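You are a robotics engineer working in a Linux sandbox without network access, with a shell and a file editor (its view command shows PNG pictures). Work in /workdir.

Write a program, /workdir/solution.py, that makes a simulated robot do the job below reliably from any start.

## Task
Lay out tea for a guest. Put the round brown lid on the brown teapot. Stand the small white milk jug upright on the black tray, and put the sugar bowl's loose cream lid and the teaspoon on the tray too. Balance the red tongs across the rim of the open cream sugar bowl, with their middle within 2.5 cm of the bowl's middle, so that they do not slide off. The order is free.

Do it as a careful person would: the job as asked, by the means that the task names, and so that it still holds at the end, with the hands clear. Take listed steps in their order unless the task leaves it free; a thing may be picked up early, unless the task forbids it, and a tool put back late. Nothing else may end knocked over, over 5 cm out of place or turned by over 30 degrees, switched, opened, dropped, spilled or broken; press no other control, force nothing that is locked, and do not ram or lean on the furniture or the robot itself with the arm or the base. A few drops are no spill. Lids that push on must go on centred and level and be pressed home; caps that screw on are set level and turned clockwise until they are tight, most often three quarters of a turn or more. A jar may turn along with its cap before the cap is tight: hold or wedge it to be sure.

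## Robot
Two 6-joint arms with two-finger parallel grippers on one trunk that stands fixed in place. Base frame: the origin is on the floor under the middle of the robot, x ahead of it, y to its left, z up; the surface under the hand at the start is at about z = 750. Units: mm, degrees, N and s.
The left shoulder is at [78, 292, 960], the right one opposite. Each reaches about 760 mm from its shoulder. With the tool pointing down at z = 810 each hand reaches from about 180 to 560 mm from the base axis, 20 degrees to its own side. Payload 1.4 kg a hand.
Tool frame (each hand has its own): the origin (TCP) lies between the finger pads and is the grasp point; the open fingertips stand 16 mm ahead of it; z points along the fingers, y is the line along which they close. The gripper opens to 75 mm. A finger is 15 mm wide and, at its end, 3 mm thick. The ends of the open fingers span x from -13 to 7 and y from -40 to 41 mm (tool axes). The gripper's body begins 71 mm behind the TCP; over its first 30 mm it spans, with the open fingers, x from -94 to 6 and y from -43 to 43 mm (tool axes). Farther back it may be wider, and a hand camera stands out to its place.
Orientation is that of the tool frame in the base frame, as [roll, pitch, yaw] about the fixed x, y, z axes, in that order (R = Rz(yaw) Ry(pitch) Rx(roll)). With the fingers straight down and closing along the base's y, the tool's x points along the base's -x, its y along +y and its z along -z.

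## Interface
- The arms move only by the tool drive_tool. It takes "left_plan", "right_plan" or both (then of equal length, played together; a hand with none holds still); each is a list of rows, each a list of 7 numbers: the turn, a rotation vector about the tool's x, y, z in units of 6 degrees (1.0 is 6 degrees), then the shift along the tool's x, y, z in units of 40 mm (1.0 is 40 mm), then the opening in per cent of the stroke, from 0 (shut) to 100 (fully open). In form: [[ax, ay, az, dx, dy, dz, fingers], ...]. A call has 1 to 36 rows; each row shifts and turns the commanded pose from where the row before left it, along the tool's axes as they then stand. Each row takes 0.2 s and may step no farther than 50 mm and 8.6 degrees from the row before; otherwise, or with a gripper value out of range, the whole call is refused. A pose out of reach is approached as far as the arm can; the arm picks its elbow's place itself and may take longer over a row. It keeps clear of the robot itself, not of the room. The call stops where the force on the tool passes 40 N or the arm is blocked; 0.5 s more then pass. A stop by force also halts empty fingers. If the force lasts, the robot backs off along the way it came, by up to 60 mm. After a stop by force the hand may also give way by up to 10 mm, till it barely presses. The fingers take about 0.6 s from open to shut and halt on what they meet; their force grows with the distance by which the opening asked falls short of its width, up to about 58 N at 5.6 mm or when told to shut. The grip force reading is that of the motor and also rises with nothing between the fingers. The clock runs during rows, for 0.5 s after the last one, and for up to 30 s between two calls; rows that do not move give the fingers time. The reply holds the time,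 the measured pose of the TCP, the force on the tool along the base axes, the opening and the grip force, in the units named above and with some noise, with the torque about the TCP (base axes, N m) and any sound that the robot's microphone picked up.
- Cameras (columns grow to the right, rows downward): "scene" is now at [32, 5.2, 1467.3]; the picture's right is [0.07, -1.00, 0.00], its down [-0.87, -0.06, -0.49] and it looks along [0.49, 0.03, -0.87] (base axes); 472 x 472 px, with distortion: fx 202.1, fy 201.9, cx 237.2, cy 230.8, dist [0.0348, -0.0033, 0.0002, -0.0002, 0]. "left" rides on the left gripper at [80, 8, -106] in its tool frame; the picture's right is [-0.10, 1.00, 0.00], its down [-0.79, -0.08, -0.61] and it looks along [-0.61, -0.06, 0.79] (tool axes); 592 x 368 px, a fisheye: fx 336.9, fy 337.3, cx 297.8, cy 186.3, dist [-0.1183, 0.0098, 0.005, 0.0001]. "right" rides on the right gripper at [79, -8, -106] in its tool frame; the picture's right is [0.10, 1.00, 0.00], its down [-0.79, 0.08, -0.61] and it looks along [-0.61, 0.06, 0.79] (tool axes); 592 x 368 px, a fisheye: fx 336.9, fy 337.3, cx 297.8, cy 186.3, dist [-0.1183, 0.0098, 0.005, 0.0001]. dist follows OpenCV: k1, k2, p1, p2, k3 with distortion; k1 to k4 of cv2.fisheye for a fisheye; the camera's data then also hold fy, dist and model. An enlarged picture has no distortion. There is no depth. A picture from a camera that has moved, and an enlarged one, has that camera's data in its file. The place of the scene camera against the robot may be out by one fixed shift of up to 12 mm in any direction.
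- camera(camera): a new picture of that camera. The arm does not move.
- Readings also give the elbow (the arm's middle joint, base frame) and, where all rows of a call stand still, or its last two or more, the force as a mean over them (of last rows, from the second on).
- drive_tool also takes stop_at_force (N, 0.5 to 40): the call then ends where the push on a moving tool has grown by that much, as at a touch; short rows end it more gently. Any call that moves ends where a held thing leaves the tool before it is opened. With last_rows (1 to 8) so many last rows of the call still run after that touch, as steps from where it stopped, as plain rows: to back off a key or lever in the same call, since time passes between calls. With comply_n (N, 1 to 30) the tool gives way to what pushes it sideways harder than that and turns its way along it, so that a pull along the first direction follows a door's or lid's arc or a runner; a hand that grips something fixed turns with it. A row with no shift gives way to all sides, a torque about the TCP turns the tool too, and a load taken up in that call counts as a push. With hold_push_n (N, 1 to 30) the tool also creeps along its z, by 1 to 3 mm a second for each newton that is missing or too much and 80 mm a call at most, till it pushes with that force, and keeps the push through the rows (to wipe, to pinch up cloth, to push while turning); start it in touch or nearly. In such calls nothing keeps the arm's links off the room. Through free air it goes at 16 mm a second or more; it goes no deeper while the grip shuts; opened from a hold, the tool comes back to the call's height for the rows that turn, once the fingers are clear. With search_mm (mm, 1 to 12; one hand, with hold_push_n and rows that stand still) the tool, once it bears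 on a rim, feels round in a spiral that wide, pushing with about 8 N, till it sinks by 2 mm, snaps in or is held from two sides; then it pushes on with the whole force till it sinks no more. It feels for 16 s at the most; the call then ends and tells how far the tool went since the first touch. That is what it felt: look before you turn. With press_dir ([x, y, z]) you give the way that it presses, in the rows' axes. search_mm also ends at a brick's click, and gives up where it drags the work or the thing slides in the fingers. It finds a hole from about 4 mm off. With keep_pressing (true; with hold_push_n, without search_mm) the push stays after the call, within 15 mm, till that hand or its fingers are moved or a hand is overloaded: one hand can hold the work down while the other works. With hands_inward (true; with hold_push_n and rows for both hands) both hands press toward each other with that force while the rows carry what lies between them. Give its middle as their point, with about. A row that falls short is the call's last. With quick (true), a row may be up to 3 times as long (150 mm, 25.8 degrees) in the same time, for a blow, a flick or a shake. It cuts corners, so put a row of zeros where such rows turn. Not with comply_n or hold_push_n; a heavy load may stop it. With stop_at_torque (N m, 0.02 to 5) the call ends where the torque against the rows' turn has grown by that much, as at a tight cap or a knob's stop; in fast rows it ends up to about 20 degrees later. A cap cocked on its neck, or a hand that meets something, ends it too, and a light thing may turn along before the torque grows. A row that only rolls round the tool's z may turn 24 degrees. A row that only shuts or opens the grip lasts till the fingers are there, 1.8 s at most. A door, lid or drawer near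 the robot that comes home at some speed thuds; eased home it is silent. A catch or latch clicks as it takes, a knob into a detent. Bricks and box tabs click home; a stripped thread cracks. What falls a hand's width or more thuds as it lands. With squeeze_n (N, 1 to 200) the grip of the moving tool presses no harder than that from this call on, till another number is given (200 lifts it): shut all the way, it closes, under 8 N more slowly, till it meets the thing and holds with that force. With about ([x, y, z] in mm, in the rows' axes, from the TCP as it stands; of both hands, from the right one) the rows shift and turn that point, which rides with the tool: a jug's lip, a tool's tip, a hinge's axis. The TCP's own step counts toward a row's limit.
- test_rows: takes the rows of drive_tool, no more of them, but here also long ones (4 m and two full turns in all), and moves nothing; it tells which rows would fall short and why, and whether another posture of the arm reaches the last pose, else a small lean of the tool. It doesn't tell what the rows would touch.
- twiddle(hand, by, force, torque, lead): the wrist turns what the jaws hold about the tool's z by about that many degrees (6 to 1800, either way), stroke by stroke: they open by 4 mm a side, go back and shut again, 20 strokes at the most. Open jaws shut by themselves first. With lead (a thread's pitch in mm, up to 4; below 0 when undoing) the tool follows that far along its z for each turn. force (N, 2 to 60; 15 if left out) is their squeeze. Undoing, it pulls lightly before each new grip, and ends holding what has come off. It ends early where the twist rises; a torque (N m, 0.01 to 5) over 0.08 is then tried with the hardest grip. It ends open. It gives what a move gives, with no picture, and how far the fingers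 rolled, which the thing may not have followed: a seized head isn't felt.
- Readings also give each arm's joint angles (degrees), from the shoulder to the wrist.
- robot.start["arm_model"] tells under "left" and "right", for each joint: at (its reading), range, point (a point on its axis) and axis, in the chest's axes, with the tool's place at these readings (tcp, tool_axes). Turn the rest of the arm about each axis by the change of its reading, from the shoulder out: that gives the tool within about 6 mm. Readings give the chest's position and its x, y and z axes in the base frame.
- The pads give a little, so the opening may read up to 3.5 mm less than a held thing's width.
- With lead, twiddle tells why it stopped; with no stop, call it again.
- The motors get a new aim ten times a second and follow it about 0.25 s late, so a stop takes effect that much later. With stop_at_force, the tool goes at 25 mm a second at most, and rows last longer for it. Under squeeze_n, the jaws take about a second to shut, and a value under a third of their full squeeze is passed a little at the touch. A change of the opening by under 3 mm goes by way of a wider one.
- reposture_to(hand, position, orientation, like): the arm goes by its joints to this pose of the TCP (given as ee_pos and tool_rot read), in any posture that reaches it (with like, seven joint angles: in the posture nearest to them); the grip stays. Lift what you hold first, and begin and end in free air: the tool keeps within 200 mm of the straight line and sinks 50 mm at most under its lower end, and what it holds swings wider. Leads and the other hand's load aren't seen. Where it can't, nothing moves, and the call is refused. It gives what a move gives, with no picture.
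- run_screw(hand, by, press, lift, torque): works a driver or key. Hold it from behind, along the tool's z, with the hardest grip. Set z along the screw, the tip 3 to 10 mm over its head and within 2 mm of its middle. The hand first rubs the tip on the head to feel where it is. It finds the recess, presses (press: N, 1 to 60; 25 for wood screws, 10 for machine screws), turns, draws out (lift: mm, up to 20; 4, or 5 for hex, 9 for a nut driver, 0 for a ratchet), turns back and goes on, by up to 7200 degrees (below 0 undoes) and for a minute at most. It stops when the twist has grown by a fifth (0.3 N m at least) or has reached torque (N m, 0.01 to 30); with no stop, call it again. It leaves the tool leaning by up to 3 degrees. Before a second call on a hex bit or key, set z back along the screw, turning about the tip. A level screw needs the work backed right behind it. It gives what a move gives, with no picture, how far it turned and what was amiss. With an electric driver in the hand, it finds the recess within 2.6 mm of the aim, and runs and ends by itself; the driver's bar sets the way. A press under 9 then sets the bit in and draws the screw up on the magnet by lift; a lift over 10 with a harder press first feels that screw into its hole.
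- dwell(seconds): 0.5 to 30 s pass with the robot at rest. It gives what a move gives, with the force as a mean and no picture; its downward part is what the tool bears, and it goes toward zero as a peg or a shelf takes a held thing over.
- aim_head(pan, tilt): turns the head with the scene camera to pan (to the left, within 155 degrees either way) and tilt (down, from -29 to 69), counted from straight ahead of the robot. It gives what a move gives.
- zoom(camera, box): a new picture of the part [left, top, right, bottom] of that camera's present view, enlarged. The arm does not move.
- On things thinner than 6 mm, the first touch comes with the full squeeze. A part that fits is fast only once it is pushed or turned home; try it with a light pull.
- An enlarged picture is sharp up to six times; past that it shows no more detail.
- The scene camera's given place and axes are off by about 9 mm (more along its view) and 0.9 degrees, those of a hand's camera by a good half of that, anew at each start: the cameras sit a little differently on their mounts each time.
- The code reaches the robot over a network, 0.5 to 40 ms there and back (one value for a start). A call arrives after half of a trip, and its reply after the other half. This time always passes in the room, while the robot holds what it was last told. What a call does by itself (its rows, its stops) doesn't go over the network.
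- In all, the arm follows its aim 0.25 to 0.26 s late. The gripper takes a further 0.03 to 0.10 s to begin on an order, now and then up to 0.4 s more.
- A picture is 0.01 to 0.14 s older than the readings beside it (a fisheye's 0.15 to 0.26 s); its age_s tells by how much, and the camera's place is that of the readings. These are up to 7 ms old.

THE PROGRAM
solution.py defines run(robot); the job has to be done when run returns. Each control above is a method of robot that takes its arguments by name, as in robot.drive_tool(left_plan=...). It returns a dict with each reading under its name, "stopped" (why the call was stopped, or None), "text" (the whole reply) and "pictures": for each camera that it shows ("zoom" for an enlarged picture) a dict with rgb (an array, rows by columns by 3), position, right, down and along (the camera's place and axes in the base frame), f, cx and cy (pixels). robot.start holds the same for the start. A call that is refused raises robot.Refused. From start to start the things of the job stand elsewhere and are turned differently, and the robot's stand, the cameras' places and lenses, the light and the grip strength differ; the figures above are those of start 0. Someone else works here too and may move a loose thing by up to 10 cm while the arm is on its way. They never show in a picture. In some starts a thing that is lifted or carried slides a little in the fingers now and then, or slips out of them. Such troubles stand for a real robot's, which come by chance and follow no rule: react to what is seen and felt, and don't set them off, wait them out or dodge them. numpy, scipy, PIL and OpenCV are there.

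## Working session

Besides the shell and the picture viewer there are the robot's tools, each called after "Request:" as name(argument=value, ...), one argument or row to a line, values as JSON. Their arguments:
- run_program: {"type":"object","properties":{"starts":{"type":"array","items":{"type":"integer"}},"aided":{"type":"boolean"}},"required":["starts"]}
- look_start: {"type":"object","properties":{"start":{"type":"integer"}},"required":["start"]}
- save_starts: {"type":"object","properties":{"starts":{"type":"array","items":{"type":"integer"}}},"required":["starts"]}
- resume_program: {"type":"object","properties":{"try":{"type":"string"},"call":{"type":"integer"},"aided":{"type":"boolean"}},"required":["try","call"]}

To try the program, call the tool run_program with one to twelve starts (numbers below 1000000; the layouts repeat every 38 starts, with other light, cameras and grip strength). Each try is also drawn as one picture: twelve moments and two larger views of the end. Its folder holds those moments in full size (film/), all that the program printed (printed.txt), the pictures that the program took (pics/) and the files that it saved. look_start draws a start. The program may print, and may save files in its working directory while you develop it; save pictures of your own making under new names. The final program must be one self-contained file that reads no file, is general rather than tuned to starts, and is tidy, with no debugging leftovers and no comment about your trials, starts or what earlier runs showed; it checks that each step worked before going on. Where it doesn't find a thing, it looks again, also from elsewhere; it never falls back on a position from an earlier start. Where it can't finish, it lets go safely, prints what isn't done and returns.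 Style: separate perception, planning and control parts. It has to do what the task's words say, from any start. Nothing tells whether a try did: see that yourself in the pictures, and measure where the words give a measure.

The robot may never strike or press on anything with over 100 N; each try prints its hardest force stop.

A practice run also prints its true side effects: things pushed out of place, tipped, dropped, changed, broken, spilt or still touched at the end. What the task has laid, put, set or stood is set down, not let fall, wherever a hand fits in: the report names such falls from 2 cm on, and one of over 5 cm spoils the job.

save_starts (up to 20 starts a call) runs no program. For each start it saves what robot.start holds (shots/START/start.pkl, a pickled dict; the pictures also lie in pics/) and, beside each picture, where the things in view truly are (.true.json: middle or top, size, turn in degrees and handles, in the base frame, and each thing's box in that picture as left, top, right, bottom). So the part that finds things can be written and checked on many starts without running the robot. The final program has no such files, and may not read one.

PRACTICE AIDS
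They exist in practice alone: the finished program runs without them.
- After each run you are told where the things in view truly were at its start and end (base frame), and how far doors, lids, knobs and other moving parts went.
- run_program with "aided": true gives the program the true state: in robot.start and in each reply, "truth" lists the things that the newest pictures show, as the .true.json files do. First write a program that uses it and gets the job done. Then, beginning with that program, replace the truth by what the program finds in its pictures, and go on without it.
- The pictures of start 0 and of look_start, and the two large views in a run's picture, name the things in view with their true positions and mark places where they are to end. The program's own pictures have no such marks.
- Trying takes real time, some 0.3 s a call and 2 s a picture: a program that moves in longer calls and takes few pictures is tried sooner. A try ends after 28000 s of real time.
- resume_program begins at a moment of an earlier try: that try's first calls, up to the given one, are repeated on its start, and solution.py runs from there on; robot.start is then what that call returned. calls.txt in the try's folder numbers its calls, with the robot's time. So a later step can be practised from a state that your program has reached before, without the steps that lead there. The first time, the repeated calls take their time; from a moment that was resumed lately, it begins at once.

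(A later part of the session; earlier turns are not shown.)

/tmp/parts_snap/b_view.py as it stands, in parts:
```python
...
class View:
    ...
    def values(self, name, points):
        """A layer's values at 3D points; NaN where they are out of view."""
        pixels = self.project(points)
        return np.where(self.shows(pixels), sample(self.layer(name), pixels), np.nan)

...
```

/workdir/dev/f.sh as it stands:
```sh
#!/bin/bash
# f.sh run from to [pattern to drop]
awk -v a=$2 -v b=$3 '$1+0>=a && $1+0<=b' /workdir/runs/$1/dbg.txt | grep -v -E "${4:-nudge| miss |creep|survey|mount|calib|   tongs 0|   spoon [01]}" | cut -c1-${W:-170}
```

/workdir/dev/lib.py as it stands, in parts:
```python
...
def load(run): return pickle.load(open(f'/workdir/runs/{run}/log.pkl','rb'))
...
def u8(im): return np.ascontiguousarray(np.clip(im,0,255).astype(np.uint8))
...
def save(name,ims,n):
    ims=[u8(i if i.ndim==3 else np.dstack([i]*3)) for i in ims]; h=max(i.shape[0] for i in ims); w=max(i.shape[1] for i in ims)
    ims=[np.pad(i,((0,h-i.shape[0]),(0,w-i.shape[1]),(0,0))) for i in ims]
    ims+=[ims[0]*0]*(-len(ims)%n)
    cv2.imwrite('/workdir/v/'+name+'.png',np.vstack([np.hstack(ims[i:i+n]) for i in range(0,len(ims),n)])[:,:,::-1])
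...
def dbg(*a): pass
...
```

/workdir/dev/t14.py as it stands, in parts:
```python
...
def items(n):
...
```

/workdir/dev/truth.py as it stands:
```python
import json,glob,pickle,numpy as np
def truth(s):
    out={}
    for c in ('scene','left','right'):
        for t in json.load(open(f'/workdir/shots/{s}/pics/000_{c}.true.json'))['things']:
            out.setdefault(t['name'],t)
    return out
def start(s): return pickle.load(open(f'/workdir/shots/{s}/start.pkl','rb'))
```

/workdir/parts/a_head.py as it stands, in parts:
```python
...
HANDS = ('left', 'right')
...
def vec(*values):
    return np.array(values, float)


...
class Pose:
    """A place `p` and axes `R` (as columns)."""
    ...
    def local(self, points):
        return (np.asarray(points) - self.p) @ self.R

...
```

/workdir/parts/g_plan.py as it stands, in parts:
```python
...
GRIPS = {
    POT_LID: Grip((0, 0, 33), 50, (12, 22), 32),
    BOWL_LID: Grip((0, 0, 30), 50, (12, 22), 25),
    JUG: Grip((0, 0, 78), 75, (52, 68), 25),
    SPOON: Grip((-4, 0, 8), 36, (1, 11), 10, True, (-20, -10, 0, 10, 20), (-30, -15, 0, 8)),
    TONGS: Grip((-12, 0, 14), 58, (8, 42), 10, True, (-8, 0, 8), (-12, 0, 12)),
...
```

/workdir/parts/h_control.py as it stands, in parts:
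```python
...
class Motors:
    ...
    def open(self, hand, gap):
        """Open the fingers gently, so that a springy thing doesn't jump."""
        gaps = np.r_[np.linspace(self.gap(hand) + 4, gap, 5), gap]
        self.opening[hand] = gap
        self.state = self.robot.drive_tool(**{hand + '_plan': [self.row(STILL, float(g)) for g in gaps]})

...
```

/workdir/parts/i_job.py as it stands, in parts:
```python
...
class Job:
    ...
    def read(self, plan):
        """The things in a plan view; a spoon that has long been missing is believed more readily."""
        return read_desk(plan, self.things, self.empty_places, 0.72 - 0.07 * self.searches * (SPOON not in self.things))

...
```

```bash
cd /workdir && W=150 dev/f.sh 018_start5 150 200 " miss |creep|survey|mount|calib|   tongs 0|   spoon [01]" | tail -62; echo; W=150 dev/f.sh 018_start5 300 400 | grep -v "TRUE"
```

```text
153 144.1     nudge [ -1.15   0.77 -18.13] [ 1.59 -1.24  9.22] 14.5 [1.4, -0.2, 2.2]
156 145.8   locate sugar bowl lid 0.75 [-3.14 -1.18  1.48] [0. 0.]
156 145.8     nudge [ 21.75 -18.31 -25.38] [ 1.09 -0.98  7.62] 0.0 [-1.6, -0.2, 1.2]
157 146.9     nudge [  6.35  -7.61 -22.28] [1.27 1.14 4.52] 0.0 [-11.4, 4.9, 1.2]
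158 147.6     nudge [  1.25  -1.61 -22.98] [1.92 0.47 5.22] 10.0 [-7.5, 3.1, 1.3]
159 148.3     nudge [  2.15  -1.71 -12.38] [0.15 1.7  4.62] 9.91 [-3.6, 2.8, 1.3]
162 150.1   locate sugar bowl lid 0.77 [-0.14 -2.75 -0.29] [0.01 0.  ]
162 150.1     nudge [  1.66  -4.04 -20.39] [-1.05  2.5   2.22] 0.0 [-5.8, 2.5, 1.3]
163 150.9     nudge [ -1.64  -0.84 -22.09] [1.08 2.13 3.92] 5.0 [-1.9, 2.2, 0.4]
164 151.6     nudge [ -1.94   0.06 -20.49] [2.53 1.81 7.32] 5.0 [-1.5, 1.2, 1.1]
165 152.3     nudge [ -1.64   1.66 -17.79] [3.58 0.17 9.62] 5.0 [0.9, -0.1, 1.7]
166 153.0     nudge [ -0.14   1.06 -12.39] [ 3.23 -0.39  9.22] 5.0 [2.9, -0.9, 1.6]
167 153.8     nudge [-0.14  0.46 -6.99] [ 3.32 -0.53  8.82] 5.0 [0.5, 0.5, 1.9]
168 154.5     nudge [ 0.06  0.56 -3.09] [ 3.22 -0.95  9.92] 2.47 [3.3, -0.6, 2.2]
169 155.2 pad at [-2.23  0.32  9.8 ] 751.19
170 157.1 gap 18.6
170 157.1     nudge [ 0.09 -0.04 24.03] [ 2.88 -0.54  7.99] -7.0 [1.4, -0.3, 2.2]
171 157.8     nudge [ 0.19  0.26 23.73] [ 2.72 -0.82  1.29] -7.0 [0.2, -1.0, -0.4]
172 158.5     nudge [ 0.39  0.26 23.63] [ 2.39 -1.   -5.61] -7.0 [-3.7, 2.3, -1.2]
173        TRUE sugar bowl lid [620.  41. 769.   1.] -13.0 
173 159.3     nudge [ 3.29 -2.14 22.23] [ -0.78   1.22 -11.21] -7.0 [-3.3, 1.2, -2.7]
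174 160.0     nudge [ 4.69 -2.04 22.03] [ -4.48   2.61 -18.01] -7.0 [-0.1, 0.7, -2.8]
175        TRUE sugar bowl lid [621.  41. 776.   1.] -13.0 
175 160.7     nudge [ 2.69 -1.34 14.63] [ -5.76   3.34 -17.61] -7.0 [4.7, -2.3, -2.6]
176        TRUE sugar bowl lid [622.  41. 782.   1.] -13.0 
176 161.4     nudge [ 1.59 -1.34  9.03] [ -6.54   4.27 -19.01] -7.0 [4.4, -2.0, -2.8]
177        TRUE sugar bowl lid [624.  40. 788.   0.] -13.0 
178        TRUE sugar bowl lid [625.  40. 796.   0.] -13.0 
180 163.9   held 18.6 0.76 [-3.02 -0.7  10.61] tilt [-0.27  0.08  0.27]
180 163.9 carry 6.62 [ 371.29 -196.59  755.  ] 64.38
181        TRUE sugar bowl lid [ 378. -183.  800.    3.] -58.0 
183 170.5   held 18.6 0.81 [-1.78 -0.16  8.02] tilt [ 0.44  0.36 -0.44]
183 170.5   tray 50 [ 2.87  4.12 23.97] [ 37.01 139.78 233.74]
183 170.5     nudge [ -0.61  -6.99 -34.65] [  0.41   4.33 -13.54] 4.0 [4.3, -5.1, -1.6]
184        TRUE sugar bowl lid [ 377. -188.  800.    1.] -59.0 
184 171.3     nudge [  0.09  -1.89 -34.55] [ 0.14  4.13 -9.64] 4.0 [2.4, -2.5, -0.7]
185        TRUE sugar bowl lid [ 377. -190.  798.    1.] -59.0 
185 172.1     nudge [  0.69  -0.19 -32.15] [-0.53  3.75 -8.04] 4.0 [2.6, -2.4, 0.8]
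186 172.8     nudge [ -0.01   0.71 -32.65] [-0.31  2.98 -3.54] 4.0 [-2.9, 2.2, 0.2]
187        TRUE sugar bowl lid [ 379. -193.  800.    1.] -59.0 
187 173.5   touch 33.47
187 173.5 SETBACK something is in its place
187 173.5     nudge [ 0.03 -0.04 12.01] [0.19 0.98 1.36] -7.0 [1.5, -1.1, 0.2]
188 174.2     nudge [ 0.53 -0.84 12.21] [-0.33  1.81 -5.84] -7.0 [1.5, 0.3, -2.1]
189        TRUE sugar bowl lid [ 376. -189.  797.    1.] -59.0 
189 175.0     nudge [ 2.33 -3.44 13.61] [ -2.5    5.   -14.24] -7.0 [5.3, -4.2, -2.7]
190        TRUE sugar bowl lid [ 378. -191.  801.    1.] -59.0 
190 175.8     nudge [ 0.53 -1.54  9.31] [ -2.34   5.51 -16.94] -7.0 [0.3, 0.2, -3.0]
191        TRUE sugar bowl lid [ 378. -193.  808.    1.] -59.0 
192        TRUE sugar bowl lid [ 378. -192.  811.    1.] -59.0 
192 177.3 carry 6.04 [625.02  35.16 750.  ] 46.26
193        TRUE sugar bowl lid [619.  42. 795.   2.] -14.0 
195 183.8   held 18.6 0.78 [-2.56 -0.07 10.11] tilt [ 0.05 -0.   -0.05]
195 183.8     nudge [  5.05   0.36 -30.05] [ -6.88   0.76 -14.72] 4.0 [6.2, -2.6, -2.1]
196        TRUE sugar bowl lid [624.  41. 796.   1.] -14.0 
196 184.7     nudge [  1.15   0.86 -30.65] [ -6.52   0.01 -10.12] 4.0 [1.3, -1.5, -0.6]
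197        TRUE sugar bowl lid [626.  42. 795.   0.] -14.0 
197 185.4     nudge [ -1.45   0.46 -28.55] [-4.72 -0.19 -8.22] 4.0 [4.0, -1.9, -0.5]
198 186.1     nudge [ -1.45   0.56 -28.15] [-3.71 -0.61 -4.62] 4.0 [3.7, -1.2, -0.4]
199        TRUE sugar bowl lid [625.  43. 789.   0.] -14.0 
199 186.8     nudge [  0.65  -0.54 -23.45] [-4.79  0.1  -5.32] 4.0 [4.3, -1.9, -0.9]
200 187.5     nudge [ -0.15  -0.64 -23.25] [-4.45  0.58 -1.52] 4.0 [-11.0, 3.0, 0.6]

301 285.5   locate milk jug 0.72 [-0.67  0.18  0.31] [-0.   -0.01]
308 290.6 pad at [ 0.06 -0.32 10.97] 748.08
309 291.9 gap 61.2
321 300.1   held 61.2 0.58 [-1.82  0.1   8.47] tilt [-0.05 -0.45  0.02]
321 300.1 carry 2.75 [ 424.94 -358.04  755.  ] 7.98
324 307.0   held 61.2 0.65 [-0.63  0.27  7.65] tilt [ 0.56  0.82 -0.26]
324 307.0   tray 9 [ 17.54 127.25 145.84] [ 82.05 163.54 191.69]
324 307.0 SETBACK the tray is not where it was
327 309.3 carry 1.92 [502.61 -13.   750.  ] 0.0
330 315.8   held 60.8 0.56 [-1.85  0.44  9.05] tilt [-0.12 -0.67  0.05]
341 323.9   touch 0.25
359 335.2 MOVE milk jug right 2.61 True 25.0 [501.65 -15.53 837.06] [ 424.94 -358.71  755.  ]
362 347.1   locate milk jug 0.76 [-2.31  0.74 -2.26] [-0.02 -0.01]
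368 351.2   locate milk jug 0.77 [-1.05 -0.16  1.  ] [-0.01 -0.01]
375 356.5 pad at [ 0.11 -0.51 10.11] 748.74
376 357.8 gap 60.4
387 365.5   held 60.4 0.61 [-0.5  -0.03  9.79] tilt [-0.49 -1.65  0.23]
387 365.5 carry 2.65 [ 424.94 -358.71  755.  ] 15.6
390 372.4   held 60.4 0.78 [0.55 0.01 8.54] tilt [ 0.68 -0.37 -0.29]
390 372.4   tray 8 [10.62 18.43 22.98] [ 84.65 172.17 203.83]
```

```bash
cd /workdir && for s in 5 6 7 8 15 19 25 28; do grep -h "  tray" runs/018_start$s/dbg.txt | sed "s/^/$s /"; done
```

```text
5 183 170.5   tray 50 [ 2.87  4.12 23.97] [ 37.01 139.78 233.74]
5 262 248.7   tray 68 [ 8.19 30.08 40.36] [ 32.7  165.05 190.86]
5 324 307.0   tray 9 [ 17.54 127.25 145.84] [ 82.05 163.54 191.69]
5 390 372.4   tray 8 [10.62 18.43 22.98] [ 84.65 172.17 203.83]
5 455 432.0   tray 50 [ 4.16  6.98 20.74] [ 40.52 174.   237.75]
6 244 249.8   tray 35 [ 0.8   1.18 12.52] [ 28.15 132.76 163.06]
6 312 316.1   tray 72 [11.73 15.55 25.44] [ 25.97 142.62 183.57]
6 376 373.2   tray 8 [17.68 19.17 22.21] [108.29 156.3  172.65]
7 143 139.9   tray 37 [ 0.84  1.15 17.01] [ 29.57 135.72 175.49]
7 206 202.3   tray 65 [14.52 35.14 47.86] [ 36.89 183.73 215.59]
7 266 259.5   tray 5 [15.22 17.64 22.86] [111.11 159.87 178.49]
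8 184 195.7   tray 40 [ 0.85  1.5  17.83] [ 24.06 129.87 178.04]
8 248 260.9   tray 56 [ 2.46 11.26 31.26] [ 30.73 147.59 173.35]
8 311 320.9   tray 6 [ 1.88 12.27 21.31] [ 54.82 142.77 159.38]
15 144 144.4   tray 37 [ 1.    1.88 17.26] [ 33.34 146.53 184.28]
15 209 208.7   tray 66 [ 7.32 10.95 43.41] [ 45.53 190.62 227.55]
15 400 389.9   tray 21 [ 8.34 21.04 28.78] [ 85.6  186.56 207.2 ]
19 206 197.3   tray 38 [ 4.6   9.65 21.43] [ 33.95 143.02 193.14]
19 271 261.5   tray 70 [ 2.79 16.97 24.98] [ 30.46 163.2  201.79]
19 329 316.5   tray 5 [12.94 19.41 19.95] [ 70.   149.73 193.92]
25 252 241.7   tray 55 [1.51 3.93 9.54] [ 31.77 110.79 159.75]
25 318 306.7   tray 66 [ 9.01 14.73 39.68] [ 33.4  167.01 211.24]
25 379 362.1   tray 4 [15.51 19.74 27.2 ] [114.79 169.9  203.64]
28 161 162.9   tray 56 [ 1.89  2.69 11.01] [ 43.97 133.94 176.69]
28 226 228.8   tray 67 [ 7.33 14.24 28.43] [ 25.14 137.78 164.16]
28 291 290.5   tray 3 [25.63 41.64 47.  ] [ 84.59 138.8  162.46]
```

```bash
cd /workdir && cat dev/lib.py && python3 - <<'E'
import sys; sys.path.insert(0,'dev')
from lib import *
import pickle
ims=[]
for s,i in ((5,324),(5,390),(6,376),(7,266),(8,311),(15,400),(19,329),(25,379),(28,291)):
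    L=pickle.load(open('runs/018_start%d/log.pkl'%s,'rb'))
    d=L[i][1]
    p=list(d['pictures'].values())[0]
    ims.append(u8((np.asarray(p['rgb'],np.float32)/255)**.7*255)[:330,50:540])
save('a',ims,3)
E
```

```text
import sys,glob,pickle,time,json
sys.path.insert(0,'/workdir/dev')
for _f in sorted(glob.glob('/workdir/parts/[a-y]_*.py')): exec(compile(open(_f).read(),_f,'exec'))
from truth import truth as _truth
def truth(s): return _truth(s%38)
np.set_printoptions(precision=2,suppress=True,linewidth=170)
def load(run): return pickle.load(open(f'/workdir/runs/{run}/log.pkl','rb'))
def pic(d): return View(next(iter(d['pictures'].values())))
def u8(im): return np.ascontiguousarray(np.clip(im,0,255).astype(np.uint8))
def draw(im,uv,s=1,col=(0,255,0),r=14):
    for u in np.atleast_2d(uv):
        if np.all(np.abs(u)<1e4): cv2.circle(im,tuple(int(k) for k in np.round(((u+.5)*s-.5)*16)),r,col,-1,cv2.LINE_AA,4)
def save(name,ims,n):
    ims=[u8(i if i.ndim==3 else np.dstack([i]*3)) for i in ims]; h=max(i.shape[0] for i in ims); w=max(i.shape[1] for i in ims)
    ims=[np.pad(i,((0,h-i.shape[0]),(0,w-i.shape[1]),(0,0))) for i in ims]
    ims+=[ims[0]*0]*(-len(ims)%n)
    cv2.imwrite('/workdir/v/'+name+'.png',np.vstack([np.hstack(ims[i:i+n]) for i in range(0,len(ims),n)])[:,:,::-1])
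S9=[49,51,53,57,65,69,70,71,72,73,74]
def dbg(*a): pass
from replay import replay
def views(run,kind):
    L=load(run)
    for o in replay(run):
        if o['kind']!=kind: continue
        o=dict(o); o['things']={n:Pose(*p) for n,p in o['things'].items()}
        if kind=='hand':
            v=pic(L[o['i']][1]); hide_gripper(v,Pose(*o['mount']),o['gap']); o['view']=v.seen_from(Pose(*o['pose'])); o['tool']=Pose(*o['tool'])
        else:
            ov=pic(L[o['i']][1]); T=[pic(d) for t,d in L[o['i']+1:o['i']+9]]
            for t in T: match_exposure(t,ov)
            cam=corrected(ov.pose,o['head']); o['view']=plan_view([v.seen_from(cam) for v in T+[ov]],cam.p,(130,900),(-560,720))
        yield o
```

View /workdir/v/a.png

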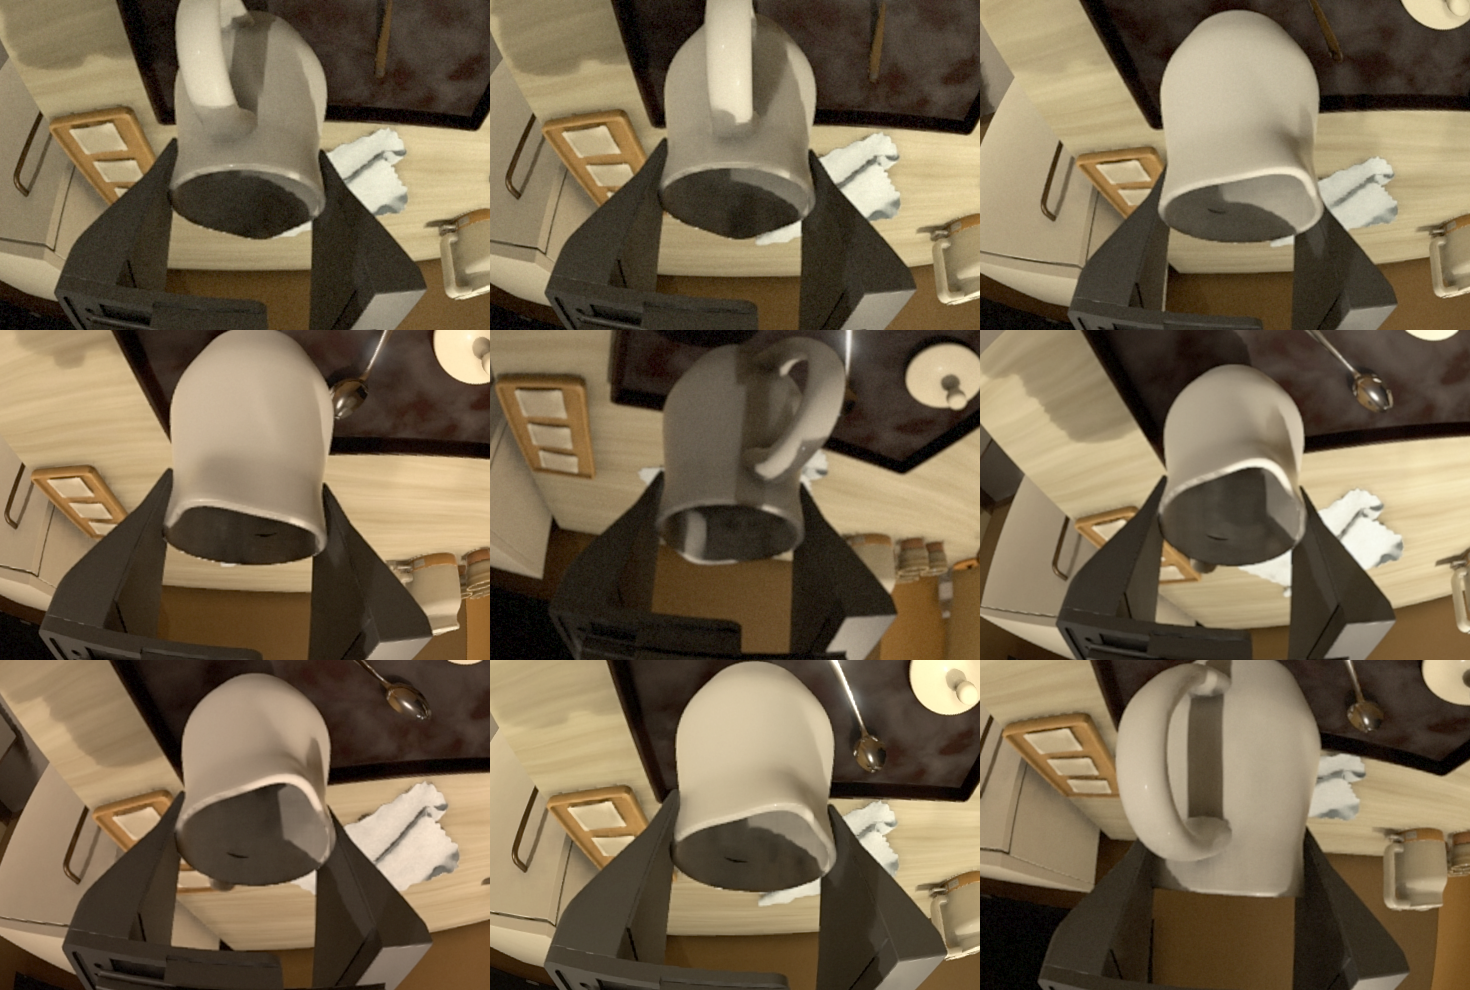

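```bash
cd /workdir && W=150 dev/f.sh 018_start8 340 400 " miss |creep|survey|mount|calib|   tongs 0|   spoon [01]"; echo; W=150 dev/f.sh 018_start6 180 214 " miss |creep|survey|mount|calib|   tongs 0|   spoon [01]"; echo;  W=150 dev/f.sh 018_start28 340 367
```

```text
343 341.8 MOVE tongs left 2.93 True 10.0 [351.11 457.6  773.85] [314.81 233.61 809.  ]
344 351.4     nudge [ -0.4   -2.05 -68.39] [0.14 1.91 0.26] 15.0 [-2.2, 1.6, 1.9]
345 352.4     nudge [ -1.9   -1.15 -56.79] [1.92 2.45 3.66] 15.0 [0.6, 1.2, 2.3]
346 353.3     nudge [ -0.8   -0.55 -41.99] [2.15 2.65 3.86] 15.0 [-0.6, -0.3, 2.4]
347 354.2     nudge [ -0.2   -0.05 -26.79] [2.11 2.54 3.66] 15.0 [0.6, -0.2, 2.9]
348 355.2     nudge [ -0.9    0.35 -11.79] [2.95 2.18 3.66] 9.43 [-0.3, 1.0, 1.5]
351 357.1   locate tongs 0.72 [-6.    3.11  0.  ] -0.36
351 357.1     nudge [ -5.99   3.24 -25.72] [2.68 2.14 2.  ] 10.0 [-0.2, -0.4, 1.7]
352 357.9     nudge [ -2.69   2.34 -16.72] [3.57 0.77 3.  ] 10.0 [1.0, -1.4, 2.1]
353 358.6     nudge [-0.09 -0.26 -6.92] [2.85 1.74 3.2 ] 5.54 [-1.9, -1.6, 2.0]
356 360.4   locate tongs 0.65 [-0.22  2.22  0.  ] -0.29
356 360.4     nudge [ -0.6    1.49 -21.24] [3.21 2.32 3.04] 5.0 [0.4, -1.2, 2.0]
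357 361.2     nudge [ -0.8    0.39 -16.04] [3.83 2.38 2.84] 5.0 [0.1, -0.5, 2.2]
358 361.9     nudge [ -0.6   -0.01 -11.64] [4.19 2.51 3.44] 5.0 [1.0, 0.4, 1.9]
359 362.6     nudge [ 0.1   0.19 -6.74] [3.91 2.32 3.54] 5.0 [0.3, -0.4, 1.0]
360 363.4 pad at [ 0.14  0.31 11.14] 750.0
361        TRUE tongs [342. 441. 765.   0.] -99.0 
361 366.1 gap 13.9
361 366.1     nudge [ 0.11  0.06 24.03] [2.33 1.69 2.24] -7.0 [-1.7, -1.3, 1.6]
362 366.8     nudge [ 1.01  0.86 23.63] [ 1.36  0.84 -4.36] -7.0 [0.4, 0.0, -2.6]
363        TRUE tongs [335. 437. 768.   2.] -99.0 
363 367.6     nudge [ 6.31  4.06 20.43] [-4.65 -2.96 -8.16] -7.0 [0.5, -0.3, -2.8]
364        TRUE tongs [341. 441. 776.   1.] -99.0 
364 368.3     nudge [ 0.71 -0.34 12.63] [-3.46 -1.41 -7.36] -7.0 [-0.7, -1.2, -3.5]
365        TRUE tongs [341. 441. 782.   0.] -99.0 
365 369.0     nudge [0.41 0.16 5.93] [-3.66 -1.67 -7.66] -4.74 [-0.1, -0.4, -3.1]
366        TRUE tongs [341. 441. 787.   0.] -99.0 
367        TRUE tongs [341. 441. 792.   0.] -99.0 
369 371.5 carry 2.36 [314.81 233.61 809.  ] 60.95
370        TRUE tongs [307. 238. 844.  21.] 157.0 
372 378.2   locate sugar bowl 0.69 [-0.38 -2.66  0.27] [0.   0.01]
372 378.2     nudge [ -1.17  -5.21 -31.94] [ 0.63  2.63 -3.98] 4.0 [3.1, 0.0, -1.8]
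373        TRUE tongs [306. 234. 841.  21.] 156.0 
373 379.1     nudge [  0.03  -1.71 -29.04] [ 0.25  2.77 -2.88] 4.0 [1.5, 0.5, 0.8]
374        TRUE tongs [307. 233. 838.  22.] 156.0 
374 379.8     nudge [ -0.47  -0.21 -26.74] [ 0.73  2.47 -1.18] 4.0 [1.8, -0.1, -0.3]
375 380.6     nudge [ -0.57   0.09 -25.74] [1.16 2.32 1.82] 4.0 [2.1, -0.7, 3.6]
376        TRUE tongs [307. 232. 837.  20.] 156.0 
376 381.3     nudge [ -1.57   0.29 -23.54] [2.56 2.06 3.62] 4.0 [0.6, 0.7, 2.6]
377        TRUE tongs [306. 232. 835.  17.] 156.0 
377        TRUE sugar bowl [310. 226. 783.   2.] 149.0 
377 382.0     nudge [ -1.37  -0.01 -20.24] [3.46 2.16 4.32] 4.0 [-1.7, -0.3, 2.4]
378        TRUE tongs [306. 233. 832.  13.] 157.0 
378 382.8     nudge [ -1.47   0.29 -15.54] [4.52 1.87 3.62] 4.0 [-2.7, 2.2, 2.4]
379        TRUE tongs [304. 233. 830.  11.] 157.0 
379        TRUE sugar bowl [308. 227. 785.   5.] 150.0 
379 383.5     nudge [ -0.57   0.09 -13.04] [4.65 1.87 5.12] 4.0 [0.5, 1.7, 4.0]
380        TRUE tongs [303. 234. 827.   8.] 157.0 
380        TRUE sugar bowl [307. 227. 786.   8.] 150.0 
380 384.2     nudge [ 0.63 -0.51 -8.44] [3.85 2.41 4.52] 4.0 [-0.3, 0.8, 3.7]
381        TRUE tongs [307. 232. 826.   4.] 157.0 
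381        TRUE sugar bowl [309. 227. 784.   4.] 150.0 
381 384.9     nudge [-4.07  0.99 -5.04] [8.11 1.27 5.12] 4.0 [1.3, 0.6, 4.1]
382        TRUE tongs [309. 232. 825.   2.] 157.0 
382        TRUE sugar bowl [310. 227. 784.   2.] 150.0 
382 385.7     nudge [-6.07  1.69 -3.64] [12.96 -0.13  7.72] 4.0 [1.7, 0.0, 4.5]
383        TRUE tongs [311. 231. 824.   0.] 157.0 
383        TRUE sugar bowl [311. 226. 783.   0.] 150.0 
383 386.4     nudge [-8.07  2.19 -1.14] [19.21 -1.81  9.22] 4.0 [2.5, -1.0, 5.1]
384 387.1     nudge [-8.57  2.29 -0.34] [25.36 -3.44 12.42] 4.0 [4.2, -1.1, 9.9]
384 387.1 SETBACK the left hand met something
384 387.1     nudge [ 0.06 -0.02 12.02] [25.36 -3.44 12.42] -7.0 [4.2, -1.1, 9.9]
385        TRUE tongs [306. 232. 825.   1.] 157.0 
385 387.9 carry 2.29 [351.11 447.33 750.  ] 0.0
386        TRUE tongs [342. 440. 791.   2.] -162.0 
388 394.7     nudge [  0.72   0.05 -27.26] [-0.85 -0.11 -0.78] 4.0 [-2.7, -1.9, -0.6]
389        TRUE tongs [342. 441. 788.   3.] -161.0 
389 395.5     nudge [  0.82  -0.65 -22.96] [-1.45  0.56 -1.08] 4.0 [-3.2, -2.1, -0.9]
390        TRUE tongs [342. 441. 785.   3.] -161.0 
390 396.2     nudge [  0.22   0.15 -19.76] [-1.43  0.21 -0.28] 4.0 [-2.1, -1.7, -0.6]
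391        TRUE tongs [344. 442. 781.   3.] -161.0 
391 396.9     nudge [ -1.58  -1.45 -16.16] [0.22 1.71 0.12] 4.0 [2.9, 1.1, -1.8]
392        TRUE tongs [345. 442. 777.   2.] -161.0 
392 397.7     nudge [ -2.78  -0.15 -12.66] [2.52 1.42 0.62] 4.0 [3.9, 1.9, -2.2]
393        TRUE tongs [343. 441. 773.   3.] -161.0 
393 398.4     nudge [-0.48  0.15 -8.66] [2.16 1.23 0.62] 4.0 [0.4, 0.5, -0.2]
394        TRUE tongs [343. 441. 770.   2.] -161.0 
394 399.1     nudge [-0.48 -0.05 -4.76] [2.5  1.32 0.72] 4.0 [0.5, 0.2, 0.3]
395        TRUE tongs [343. 441. 768.   2.] -161.0 
395 399.9     nudge [-0.48 -0.25 -3.46] [2.83 1.56 3.42] 4.0 [-0.4, 0.7, 1.5]
396        TRUE tongs [343. 440. 765.   1.] -161.0 
396 400.6     nudge [-0.08  0.35 -1.16] [2.76 1.13 5.12] 4.0 [-5.7, -3.9, 4.5]
397 401.3     nudge [-0.18  0.35 -1.06] [2.92 0.89 9.02] 4.0 [-3.8, -1.9, 6.9]
398 402.1   touch 0.87
400        TRUE tongs [347. 431. 765.   0.] -152.0 
400 405.3     nudge [ 0.1   0.05 24.03] [2.74 1.34 0.8 ] -7.0 [0.2, -0.7, 1.1]

180 188.2     nudge [  0.73  -0.01 -15.08] [-0.09 -0.44  5.06] 5.0 [0.9, -0.5, 1.7]
181 188.9     nudge [ -0.57   0.09 -12.98] [ 0.7  -0.54  7.96] 5.0 [-8.9, 2.6, 2.0]
182 189.6     nudge [-0.77  0.09 -8.08] [ 1.3  -0.61  8.06] 5.0 [3.9, -3.0, 0.7]
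183 190.3     nudge [-0.97  1.99 -4.68] [ 2.04 -2.57  9.66] 3.75 [0.4, -0.1, 1.3]
184 191.0 pad at [-0.21  0.53  9.93] 749.92
185 193.0 gap 18.8
185 193.0     nudge [-0.18  0.07 24.04] [ 1.22 -1.87  7.11] -7.0 [-5.0, 2.5, 1.3]
186 193.7     nudge [ 0.72 -0.03 23.24] [ 0.44 -1.82  0.91] -7.0 [-6.8, 2.5, -0.8]
187        TRUE sugar bowl lid [641. 109. 769.   1.] -24.0 
187 194.4     nudge [ 2.62 -1.53 22.64] [-1.96 -0.3  -5.49] -7.0 [-8.9, 3.4, -0.7]
188        TRUE sugar bowl lid [639. 109. 769.   2.] -24.0 
188 195.1     nudge [ 3.82 -1.13 22.34] [ -4.99   0.38 -12.19] -7.0 [-7.4, 3.2, -1.6]
189 195.8     nudge [ 3.62 -1.33 21.44] [ -7.47   1.37 -18.29] -7.0 [4.8, -2.4, -3.3]
190        TRUE sugar bowl lid [641. 109. 774.   1.] -24.0 
190 196.6     nudge [ 2.12 -0.93 16.44] [ -8.5    1.9  -20.29] -7.0 [-1.8, 0.5, -2.7]
191        TRUE sugar bowl lid [645. 108. 782.   1.] -24.0 
191 197.3     nudge [-1.08  0.37  9.34] [ -6.78   1.25 -20.19] -7.0 [-3.2, 1.2, -2.8]
192        TRUE sugar bowl lid [645. 108. 790.   0.] -24.0 
193        TRUE sugar bowl lid [644. 108. 793.   0.] -24.0 
195 199.7   held 18.8 0.79 [-1.69 -0.52  9.72] tilt [-0.78 -0.58  0.66]
195 199.7 carry 3.42 [ 321.21 -208.21  755.  ] 19.68
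196        TRUE sugar bowl lid [575.  78. 768.   0.] -29.0 
196 202.2       stop: stopped in row 9 (left hand): the held thing left the tool; the commanded pose is now the measured one
196 202.2 SETBACK the sugar bowl lid is not in the hand (0 mm between the fingers)
196 202.2     nudge [-0.13  0.09 24.05] [0. 0. 0.] -7.0 [-3.7, 2.5, 0.1]
197 202.9     nudge [ 1.27 -0.51 23.65] [-1.31  0.54 -6.6 ] -7.0 [-2.8, 1.4, -1.2]
198 203.6     nudge [-0.33  0.29 18.85] [-0.59  0.1  -8.8 ] -7.0 [-1.6, 1.3, -1.1]
199 204.5     nudge [-1.33  0.29 11.95] [ 0.64 -0.1  -8.9 ] -7.0 [5.4, -5.4, -1.7]
200 205.2     nudge [ 0.27 -0.21  6.75] [ -0.02   0.2  -10.7 ] -5.4 [4.9, -3.1, -2.5]
201 206.0     nudge [ 1.07 -1.01  4.45] [ -1.01   1.15 -13.8 ] -3.56 [0.4, -0.1, -2.0]
213 211.9 MOVE sugar bowl lid left 2.66 True 30.0 [575.35  84.51 788.66] [ 320.99 -208.21  755.  ]
214 222.9     nudge [  1.29  -2.67 -55.35] [-0.92  2.5   1.81] 15.0 [-10.8, 6.1, -1.1]

340        TRUE tongs [440. 424. 765.   0.] -99.0 
340 334.2 gap 14.1
341        TRUE tongs [438. 423. 765.   0.] -99.0 
342        TRUE tongs [434. 422. 768.   2.] -99.0 
343        TRUE tongs [438. 424. 773.   1.] -99.0 
344        TRUE tongs [441. 425. 781.   0.] -99.0 
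345        TRUE tongs [438. 424. 785.   0.] -99.0 
346        TRUE tongs [441. 425. 789.   0.] -99.0 
347        TRUE tongs [440. 425. 791.   0.] -99.0 
349 340.3 carry 1.59 [415.51 166.8  809.  ] 63.97
350        TRUE tongs [418. 357. 765.   0.] -114.0 
350 343.0       stop: stopped in row 11 (left hand): the held thing left the tool; the commanded pose is now the measured one
350 343.0 SETBACK the tongs is not in the hand (0 mm between the fingers)
366 350.7 MOVE tongs left 1.75 True 10.0 [420.01 368.68 773.85] [415.51 166.76 809.  ]
```

```bash
cd /workdir && ls runs | tr '\n' ' '; for r in runs/01[4-8]_*; do awk -v r=$r '/TRUE/ { s=$0; sub(/.*\[ */,"",s); line=$0; match(line,/\[[^]]*\]/); v=substr(line,RSTART+1,RLENGTH-2); n=split(v,a," "); if (a[4]+0>6) print r, substr(line,1,70) }' $r/dbg.txt | awk '{k=$4 $5 $6; if (k!=p || $2-q>8) print; p=k; q=$2}'; done; grep -h "  held" runs/018*/dbg.txt | awk '{print $5}' | sort -n | head -8 | tr '\n' ' '
```

```text
002_start1 004_start1 005_start0 005_start10 005_start17 005_start3 006_start10 007_start10 008_start10 009_start45 009_start49 009_start51 009_start53 009_start57 009_start65 009_start69 009_start70 009_start71 009_start72 009_start73 009_start74 010_start19 011_start1 012_start1 013_start1 013_start3 014_start1 014_start2 014_start4 015_start1 015_start2 015_start4 016_start2 016_start5 016_start6 016_start7 016_start8 016_start9 017_start8 018_start15 018_start19 018_start25 018_start28 018_start5 018_start6 018_start7 018_start8 runs/016_start2 172        TRUE teaspoon [378. -28. 757.  16.] 148.0 
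runs/016_start2 173        TRUE teaspoon [369. -34. 778.  18.] 148.0 
runs/016_start2 176        TRUE teaspoon [ 413. -368.  793.   16.] -168.0 
runs/016_start2 179        TRUE teaspoon [ 412. -368.  790.   16.] -168.0 
runs/016_start2 181        TRUE teaspoon [ 413. -368.  782.   15.] -168.0 
runs/016_start2 182        TRUE teaspoon [ 415. -369.  778.   15.] -168.0 
runs/016_start2 183        TRUE teaspoon [ 417. -369.  777.   16.] -168.0 
runs/016_start2 184        TRUE teaspoon [ 416. -369.  773.   16.] -168.0 
runs/016_start2 185        TRUE teaspoon [ 415. -369.  769.   16.] -168.0 
runs/016_start2 186        TRUE teaspoon [ 413. -369.  766.   16.] -168.0 
runs/016_start2 191        TRUE teaspoon [ 414. -369.  762.   18.] -168.0 
runs/016_start5 176        TRUE teapot lid [659. 438. 858.  19.] 152.0 [ -4.23  -1.39 
runs/016_start5 200        TRUE teapot lid [660. 439. 858.  17.] 150.0 [ -3.23  -0.39 
runs/016_start6 205        TRUE teaspoon [444.  77. 762.  91.] -76.0 
runs/016_start6 206        TRUE teaspoon [440.  73. 778.  89.] -76.0 
runs/016_start6 209        TRUE teaspoon [ 341. -369.  802.   92.] 174.0 
runs/016_start6 212        TRUE teaspoon [ 344. -373.  802.   92.] 174.0 
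runs/016_start6 213        TRUE teaspoon [ 346. -373.  798.   92.] 173.0 
runs/016_start6 214        TRUE teaspoon [ 345. -373.  796.   92.] 173.0 
runs/016_start6 215        TRUE teaspoon [ 344. -373.  792.   92.] 173.0 
runs/016_start6 216        TRUE teaspoon [ 345. -373.  788.   92.] 173.0 
runs/016_start6 217        TRUE teaspoon [ 344. -373.  784.   92.] 173.0 
runs/016_start6 221        TRUE teaspoon [ 343. -373.  767.   92.] 173.0 
runs/016_start7 165        TRUE teaspoon [314. -34. 757.  12.] 0.0 
runs/016_start7 166        TRUE teaspoon [315. -33. 757.  16.] 1.0 
runs/016_start7 171        TRUE teaspoon [325. -27. 757.  11.] -1.0 
runs/016_start7 190        TRUE teaspoon [ 379. -348.  762.   13.] 11.0 
runs/016_start8 220        TRUE teaspoon [310.  94. 757.  10.] 0.0 
runs/016_start8 221        TRUE teaspoon [307.  88. 776.  12.] 0.0 
runs/016_start8 224        TRUE teaspoon [ 417. -366.  794.   10.] 10.0 
runs/016_start8 230        TRUE teaspoon [ 416. -369.  782.   10.] 10.0 
runs/016_start8 231        TRUE teaspoon [ 417. -369.  778.   10.] 10.0 
runs/016_start8 258        TRUE milk jug [526. -32. 805.   7.] 137.0 
runs/016_start8 262        TRUE milk jug [517. -41. 812.  25.] 131.0 
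runs/016_start8 263        TRUE milk jug [514. -41. 862.  24.] 132.0 
runs/016_start8 264        TRUE milk jug [ 200. -485.  993.   32.] 106.0 
runs/016_start9 219        TRUE teaspoon [264. -30. 762.  90.] -33.0 
runs/016_start9 220        TRUE teaspoon [261. -33. 787.  89.] -33.0 
runs/016_start9 223        TRUE teaspoon [ 357. -367.  794.   90.] 176.0 
runs/016_start9 226        TRUE teaspoon [ 360. -368.  794.   91.] 176.0 
runs/016_start9 228        TRUE teaspoon [ 358. -369.  788.   91.] 176.0 
runs/016_start9 237        TRUE teaspoon [ 359. -370.  762.   18.] -177.0 
runs/016_start9 261        TRUE milk jug [510. -51. 816.   7.] 0.0 
runs/018_start15 268        TRUE tongs [355. 166. 857.   9.] 147.0 
runs/018_start15 271        TRUE tongs [354. 162. 856.   9.] 146.0 
runs/018_start15 272        TRUE tongs [353. 162. 852.   9.] 146.0 
runs/018_start15 273        TRUE tongs [354. 162. 849.   9.] 146.0 
runs/018_start15 274        TRUE tongs [353. 162. 845.   9.] 146.0 
runs/018_start15 276        TRUE tongs [352. 163. 836.   9.] 146.0 
runs/018_start15 277        TRUE tongs [353. 162. 833.   9.] 146.0 
runs/018_start15 334        TRUE milk jug [412.  27. 840.   8.] -42.0 
runs/018_start15 402        TRUE milk jug [ 441. -305.  840.    7.] -34.0 
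runs/018_start19 260        TRUE teaspoon [228.  87. 758.  33.] 106.0 
runs/018_start19 261        TRUE teaspoon [225.  82. 759.  34.] 105.0 
runs/018_start19 262        TRUE teaspoon [225.  81. 763.  35.] 105.0 
runs/018_start19 263        TRUE teaspoon [226.  84. 769.  34.] 105.0 
runs/018_start19 264        TRUE teaspoon [227.  87. 776.  34.] 106.0 
runs/018_start19 266        TRUE teaspoon [227.  86. 784.  34.] 106.0 
runs/018_start19 269        TRUE teaspoon [ 359. -218.  798.   35.] 42.0 
runs/018_start19 272        TRUE teaspoon [ 361. -217.  797.   35.] 42.0 
runs/018_start19 273        TRUE teaspoon [ 364. -218.  797.   35.] 42.0 
runs/018_start19 274        TRUE teaspoon [ 360. -218.  792.   35.] 42.0 
runs/018_start19 276        TRUE teaspoon [ 361. -218.  784.   35.] 42.0 
runs/018_start19 277        TRUE teaspoon [ 359. -218.  779.   36.] 42.0 
runs/018_start19 278        TRUE teaspoon [ 361. -218.  775.   36.] 42.0 
runs/018_start19 279        TRUE teaspoon [ 362. -218.  771.   36.] 42.0 
runs/018_start19 280        TRUE teaspoon [ 361. -218.  768.   36.] 42.0 
runs/018_start19 282        TRUE teaspoon [ 362. -218.  763.   39.] 42.0 
runs/018_start6 300        TRUE teaspoon [444.  78. 761.  91.] -78.0 
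runs/018_start6 302        TRUE teaspoon [442.  76. 761.  90.] -78.0 
runs/018_start6 303        TRUE teaspoon [442.  77. 770.  90.] -78.0 
runs/018_start6 304        TRUE teaspoon [443.  79. 779.  91.] -78.0 
runs/018_start6 306        TRUE teaspoon [442.  78. 782.  91.] -78.0 
runs/018_start6 310        TRUE teaspoon [ 335. -296.  806.   91.] -171.0 
runs/018_start6 313        TRUE teaspoon [ 337. -298.  804.   91.] -171.0 
runs/018_start6 317        TRUE teaspoon [ 336. -299.  789.   91.] -172.0 
runs/018_start6 319        TRUE teaspoon [ 335. -299.  781.   91.] -172.0 
runs/018_start6 321        TRUE teaspoon [ 337. -300.  773.   91.] -172.0 
runs/018_start6 322        TRUE teaspoon [ 338. -300.  769.   91.] -172.0 
runs/018_start6 323        TRUE teaspoon [ 337. -300.  766.   91.] -172.0 
runs/018_start6 327        TRUE teaspoon [ 338. -307.  762.   13.] -160.0 
runs/018_start8 309        TRUE milk jug [ 405. -346.  850.    7.] 174.0 
runs/018_start8 370        TRUE tongs [307. 238. 844.  21.] 157.0 
runs/018_start8 373        TRUE tongs [306. 234. 841.  21.] 156.0 
runs/018_start8 374        TRUE tongs [307. 233. 838.  22.] 156.0 
runs/018_start8 376        TRUE tongs [307. 232. 837.  20.] 156.0 
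runs/018_start8 377        TRUE tongs [306. 232. 835.  17.] 156.0 
runs/018_start8 378        TRUE tongs [306. 233. 832.  13.] 157.0 
runs/018_start8 379        TRUE tongs [304. 233. 830.  11.] 157.0 
runs/018_start8 380        TRUE tongs [303. 234. 827.   8.] 157.0 
runs/018_start8 380        TRUE sugar bowl [307. 227. 786.   8.] 150.0 
0.29 0.4 0.49 0.5 0.5 0.52 0.54 0.55 
```

```bash
cd /workdir && python3 - <<'E'
import sys; sys.path.insert(0,'dev')
from lib import *
import pickle,re
ims=[]
for s in (8,5,7,15,19,25,28):
    L=pickle.load(open('runs/018_start%d/log.pkl'%s,'rb'))
    T=open('runs/018_start%d/dbg.txt'%s).read().split('\n')
    i0=[int(l.split()[0]) for l in T if 'MOVE tongs' in l][0 if s==8 else -1]
    idx=[i for i,(k,d) in enumerate(L) if i>i0 and k=='camera' and d['args']['camera']!='scene'][2:4]
    for i in idx:
        p=list(L[i][1]['pictures'].values())[0]
        im=u8((np.asarray(p['rgb'],np.float32)/255)**.7*255); cv2.putText(im,'%d %d'%(s,i),(80,20),0,.6,(0,255,255))
        ims.append(im[:,100:500])
save('a',ims[:12],4)
E
```

```text
(no output)
```

View /workdir/v/a.png

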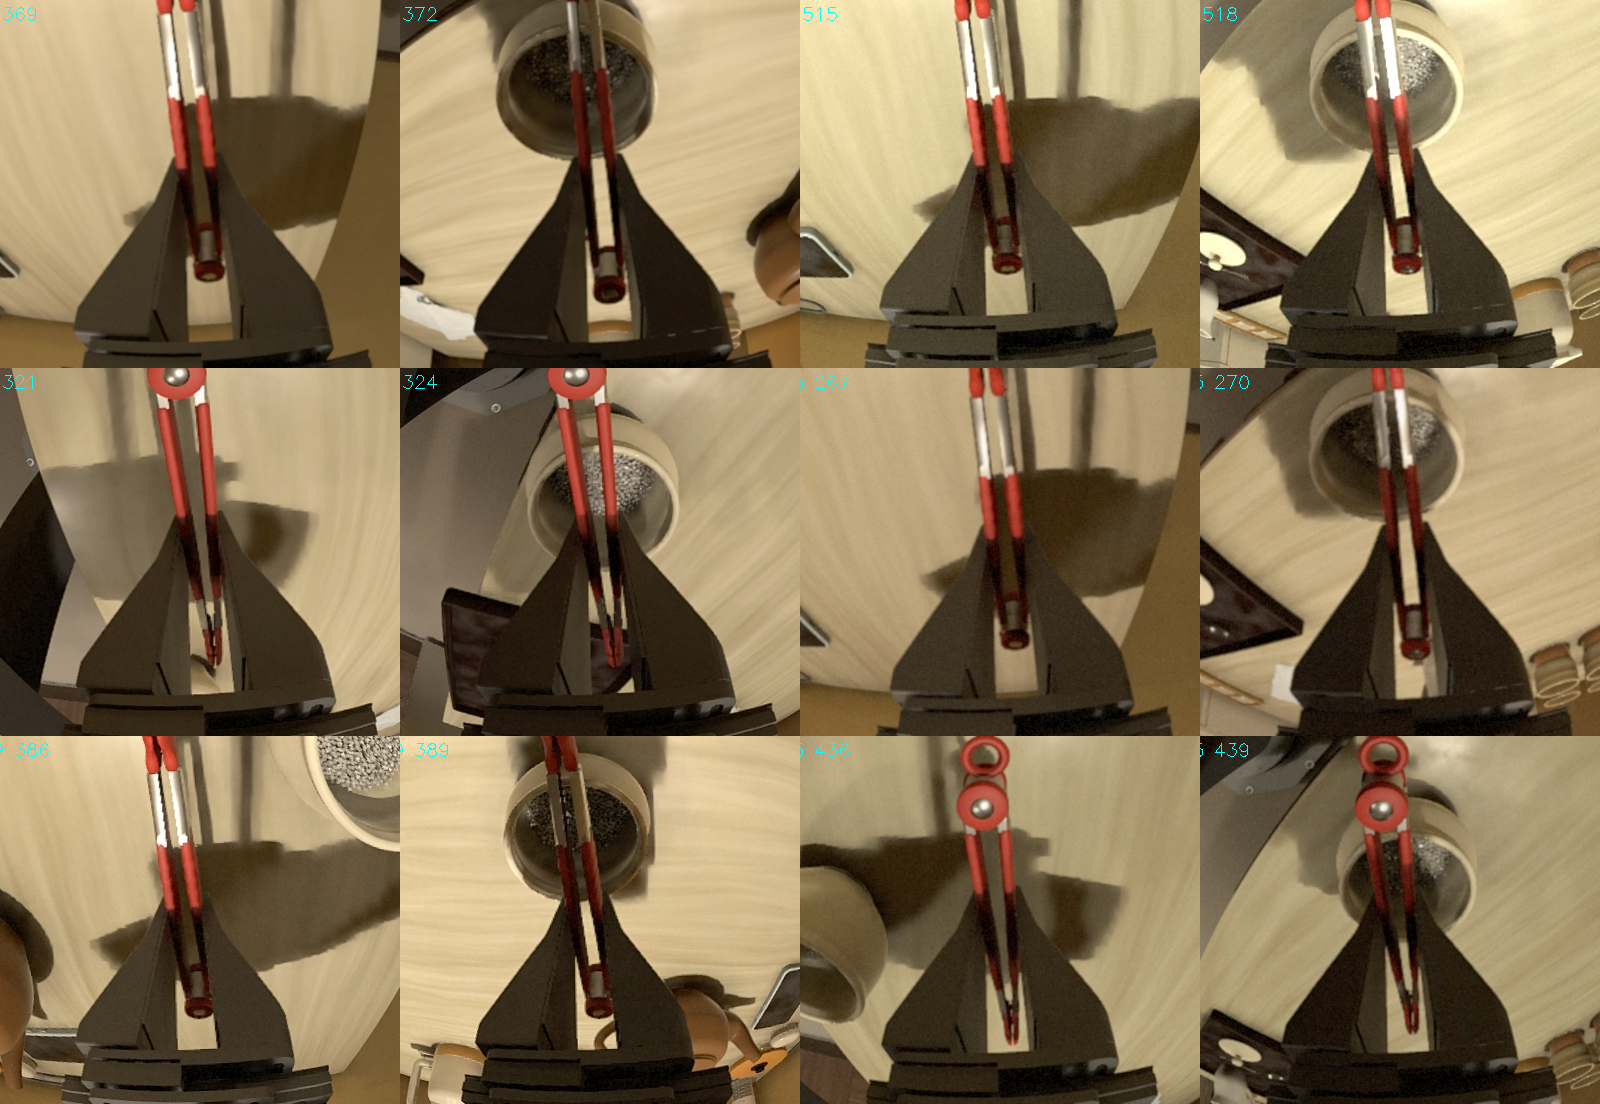

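```bash
cd /workdir && cat > dev/t29.py <<'E'
from lib import *
import re
# in-hand motion from truth; offsets in free descent
for run in sys.argv[1:]:
    L=load(run); prev={}
    for i,(k,d) in enumerate(L):
        T={t['name']:t for t in d.get('truth') or [] if 'centre' in t and 'yaw' in t}
        for h in HANDS:
            if h+'_finger_gap' not in d: continue
            g=d[h+'_finger_gap']; R=Rotation.from_euler('xyz',d[h+'_tool_rot'],degrees=True).as_matrix(); P=Pose(vec(*d[h+'_ee_pos']),R)
            if d.get(h+'_gripper_force',0)<10 or g<1: prev.pop(h,None); continue
            near=[(np.linalg.norm(vec(*t['centre'])-P.p),n) for n,t in T.items() if n in GRIPS]
            if not near or min(near)[0]>70: continue
            n=min(near)[1]; q=np.r_[P.local(vec(*T[n]['centre'])),T[n].get('tilt') or 0,g]
            if h in prev and prev[h][0]==n and (abs(q[3]-prev[h][1][3])>4 or abs(q[2]-prev[h][1][2])>4.5): print(run,i,k,n,prev[h][1],q,len(d['args'].get(h+'_plan',[])),T[n]['centre'][2])
            prev[h]=n,q
    print(run, list(L[100][1]['pictures']))
E
python3 dev/t29.py 018_start{5,6,7,8,15,19,25,28} | cut -c1-170
```

```text
018_start5 []
018_start6 438 drive_tool tongs [-13.28  -2.78  12.98   0.    13.3 ] [-4.78 -1.14 15.36  6.   13.2 ] 25 855.0
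018_start6 []
018_start7 []
018_start8 370 drive_tool tongs [17.   -1.44  5.72  0.   13.9 ] [18.7   0.41 18.77 21.   13.9 ] 25 844.0
018_start8 []
018_start15 268 drive_tool tongs [11.19  1.7   5.65  0.   13.7 ] [12.93 -0.85  9.68  9.   13.6 ] 25 857.0
018_start15 334 drive_tool milk jug [11.75 -9.7  32.75  1.   61.3 ] [ 11.12 -13.84  33.4    8.    61.3 ] 25 840.0
018_start15 []
018_start19 204 drive_tool sugar bowl lid [ 3.74 -6.47 13.93  0.   18.7 ] [ -3.88 -16.06  21.74   1.    18.7 ] 30 808.0
018_start19 []
018_start25 []
018_start28 []
```

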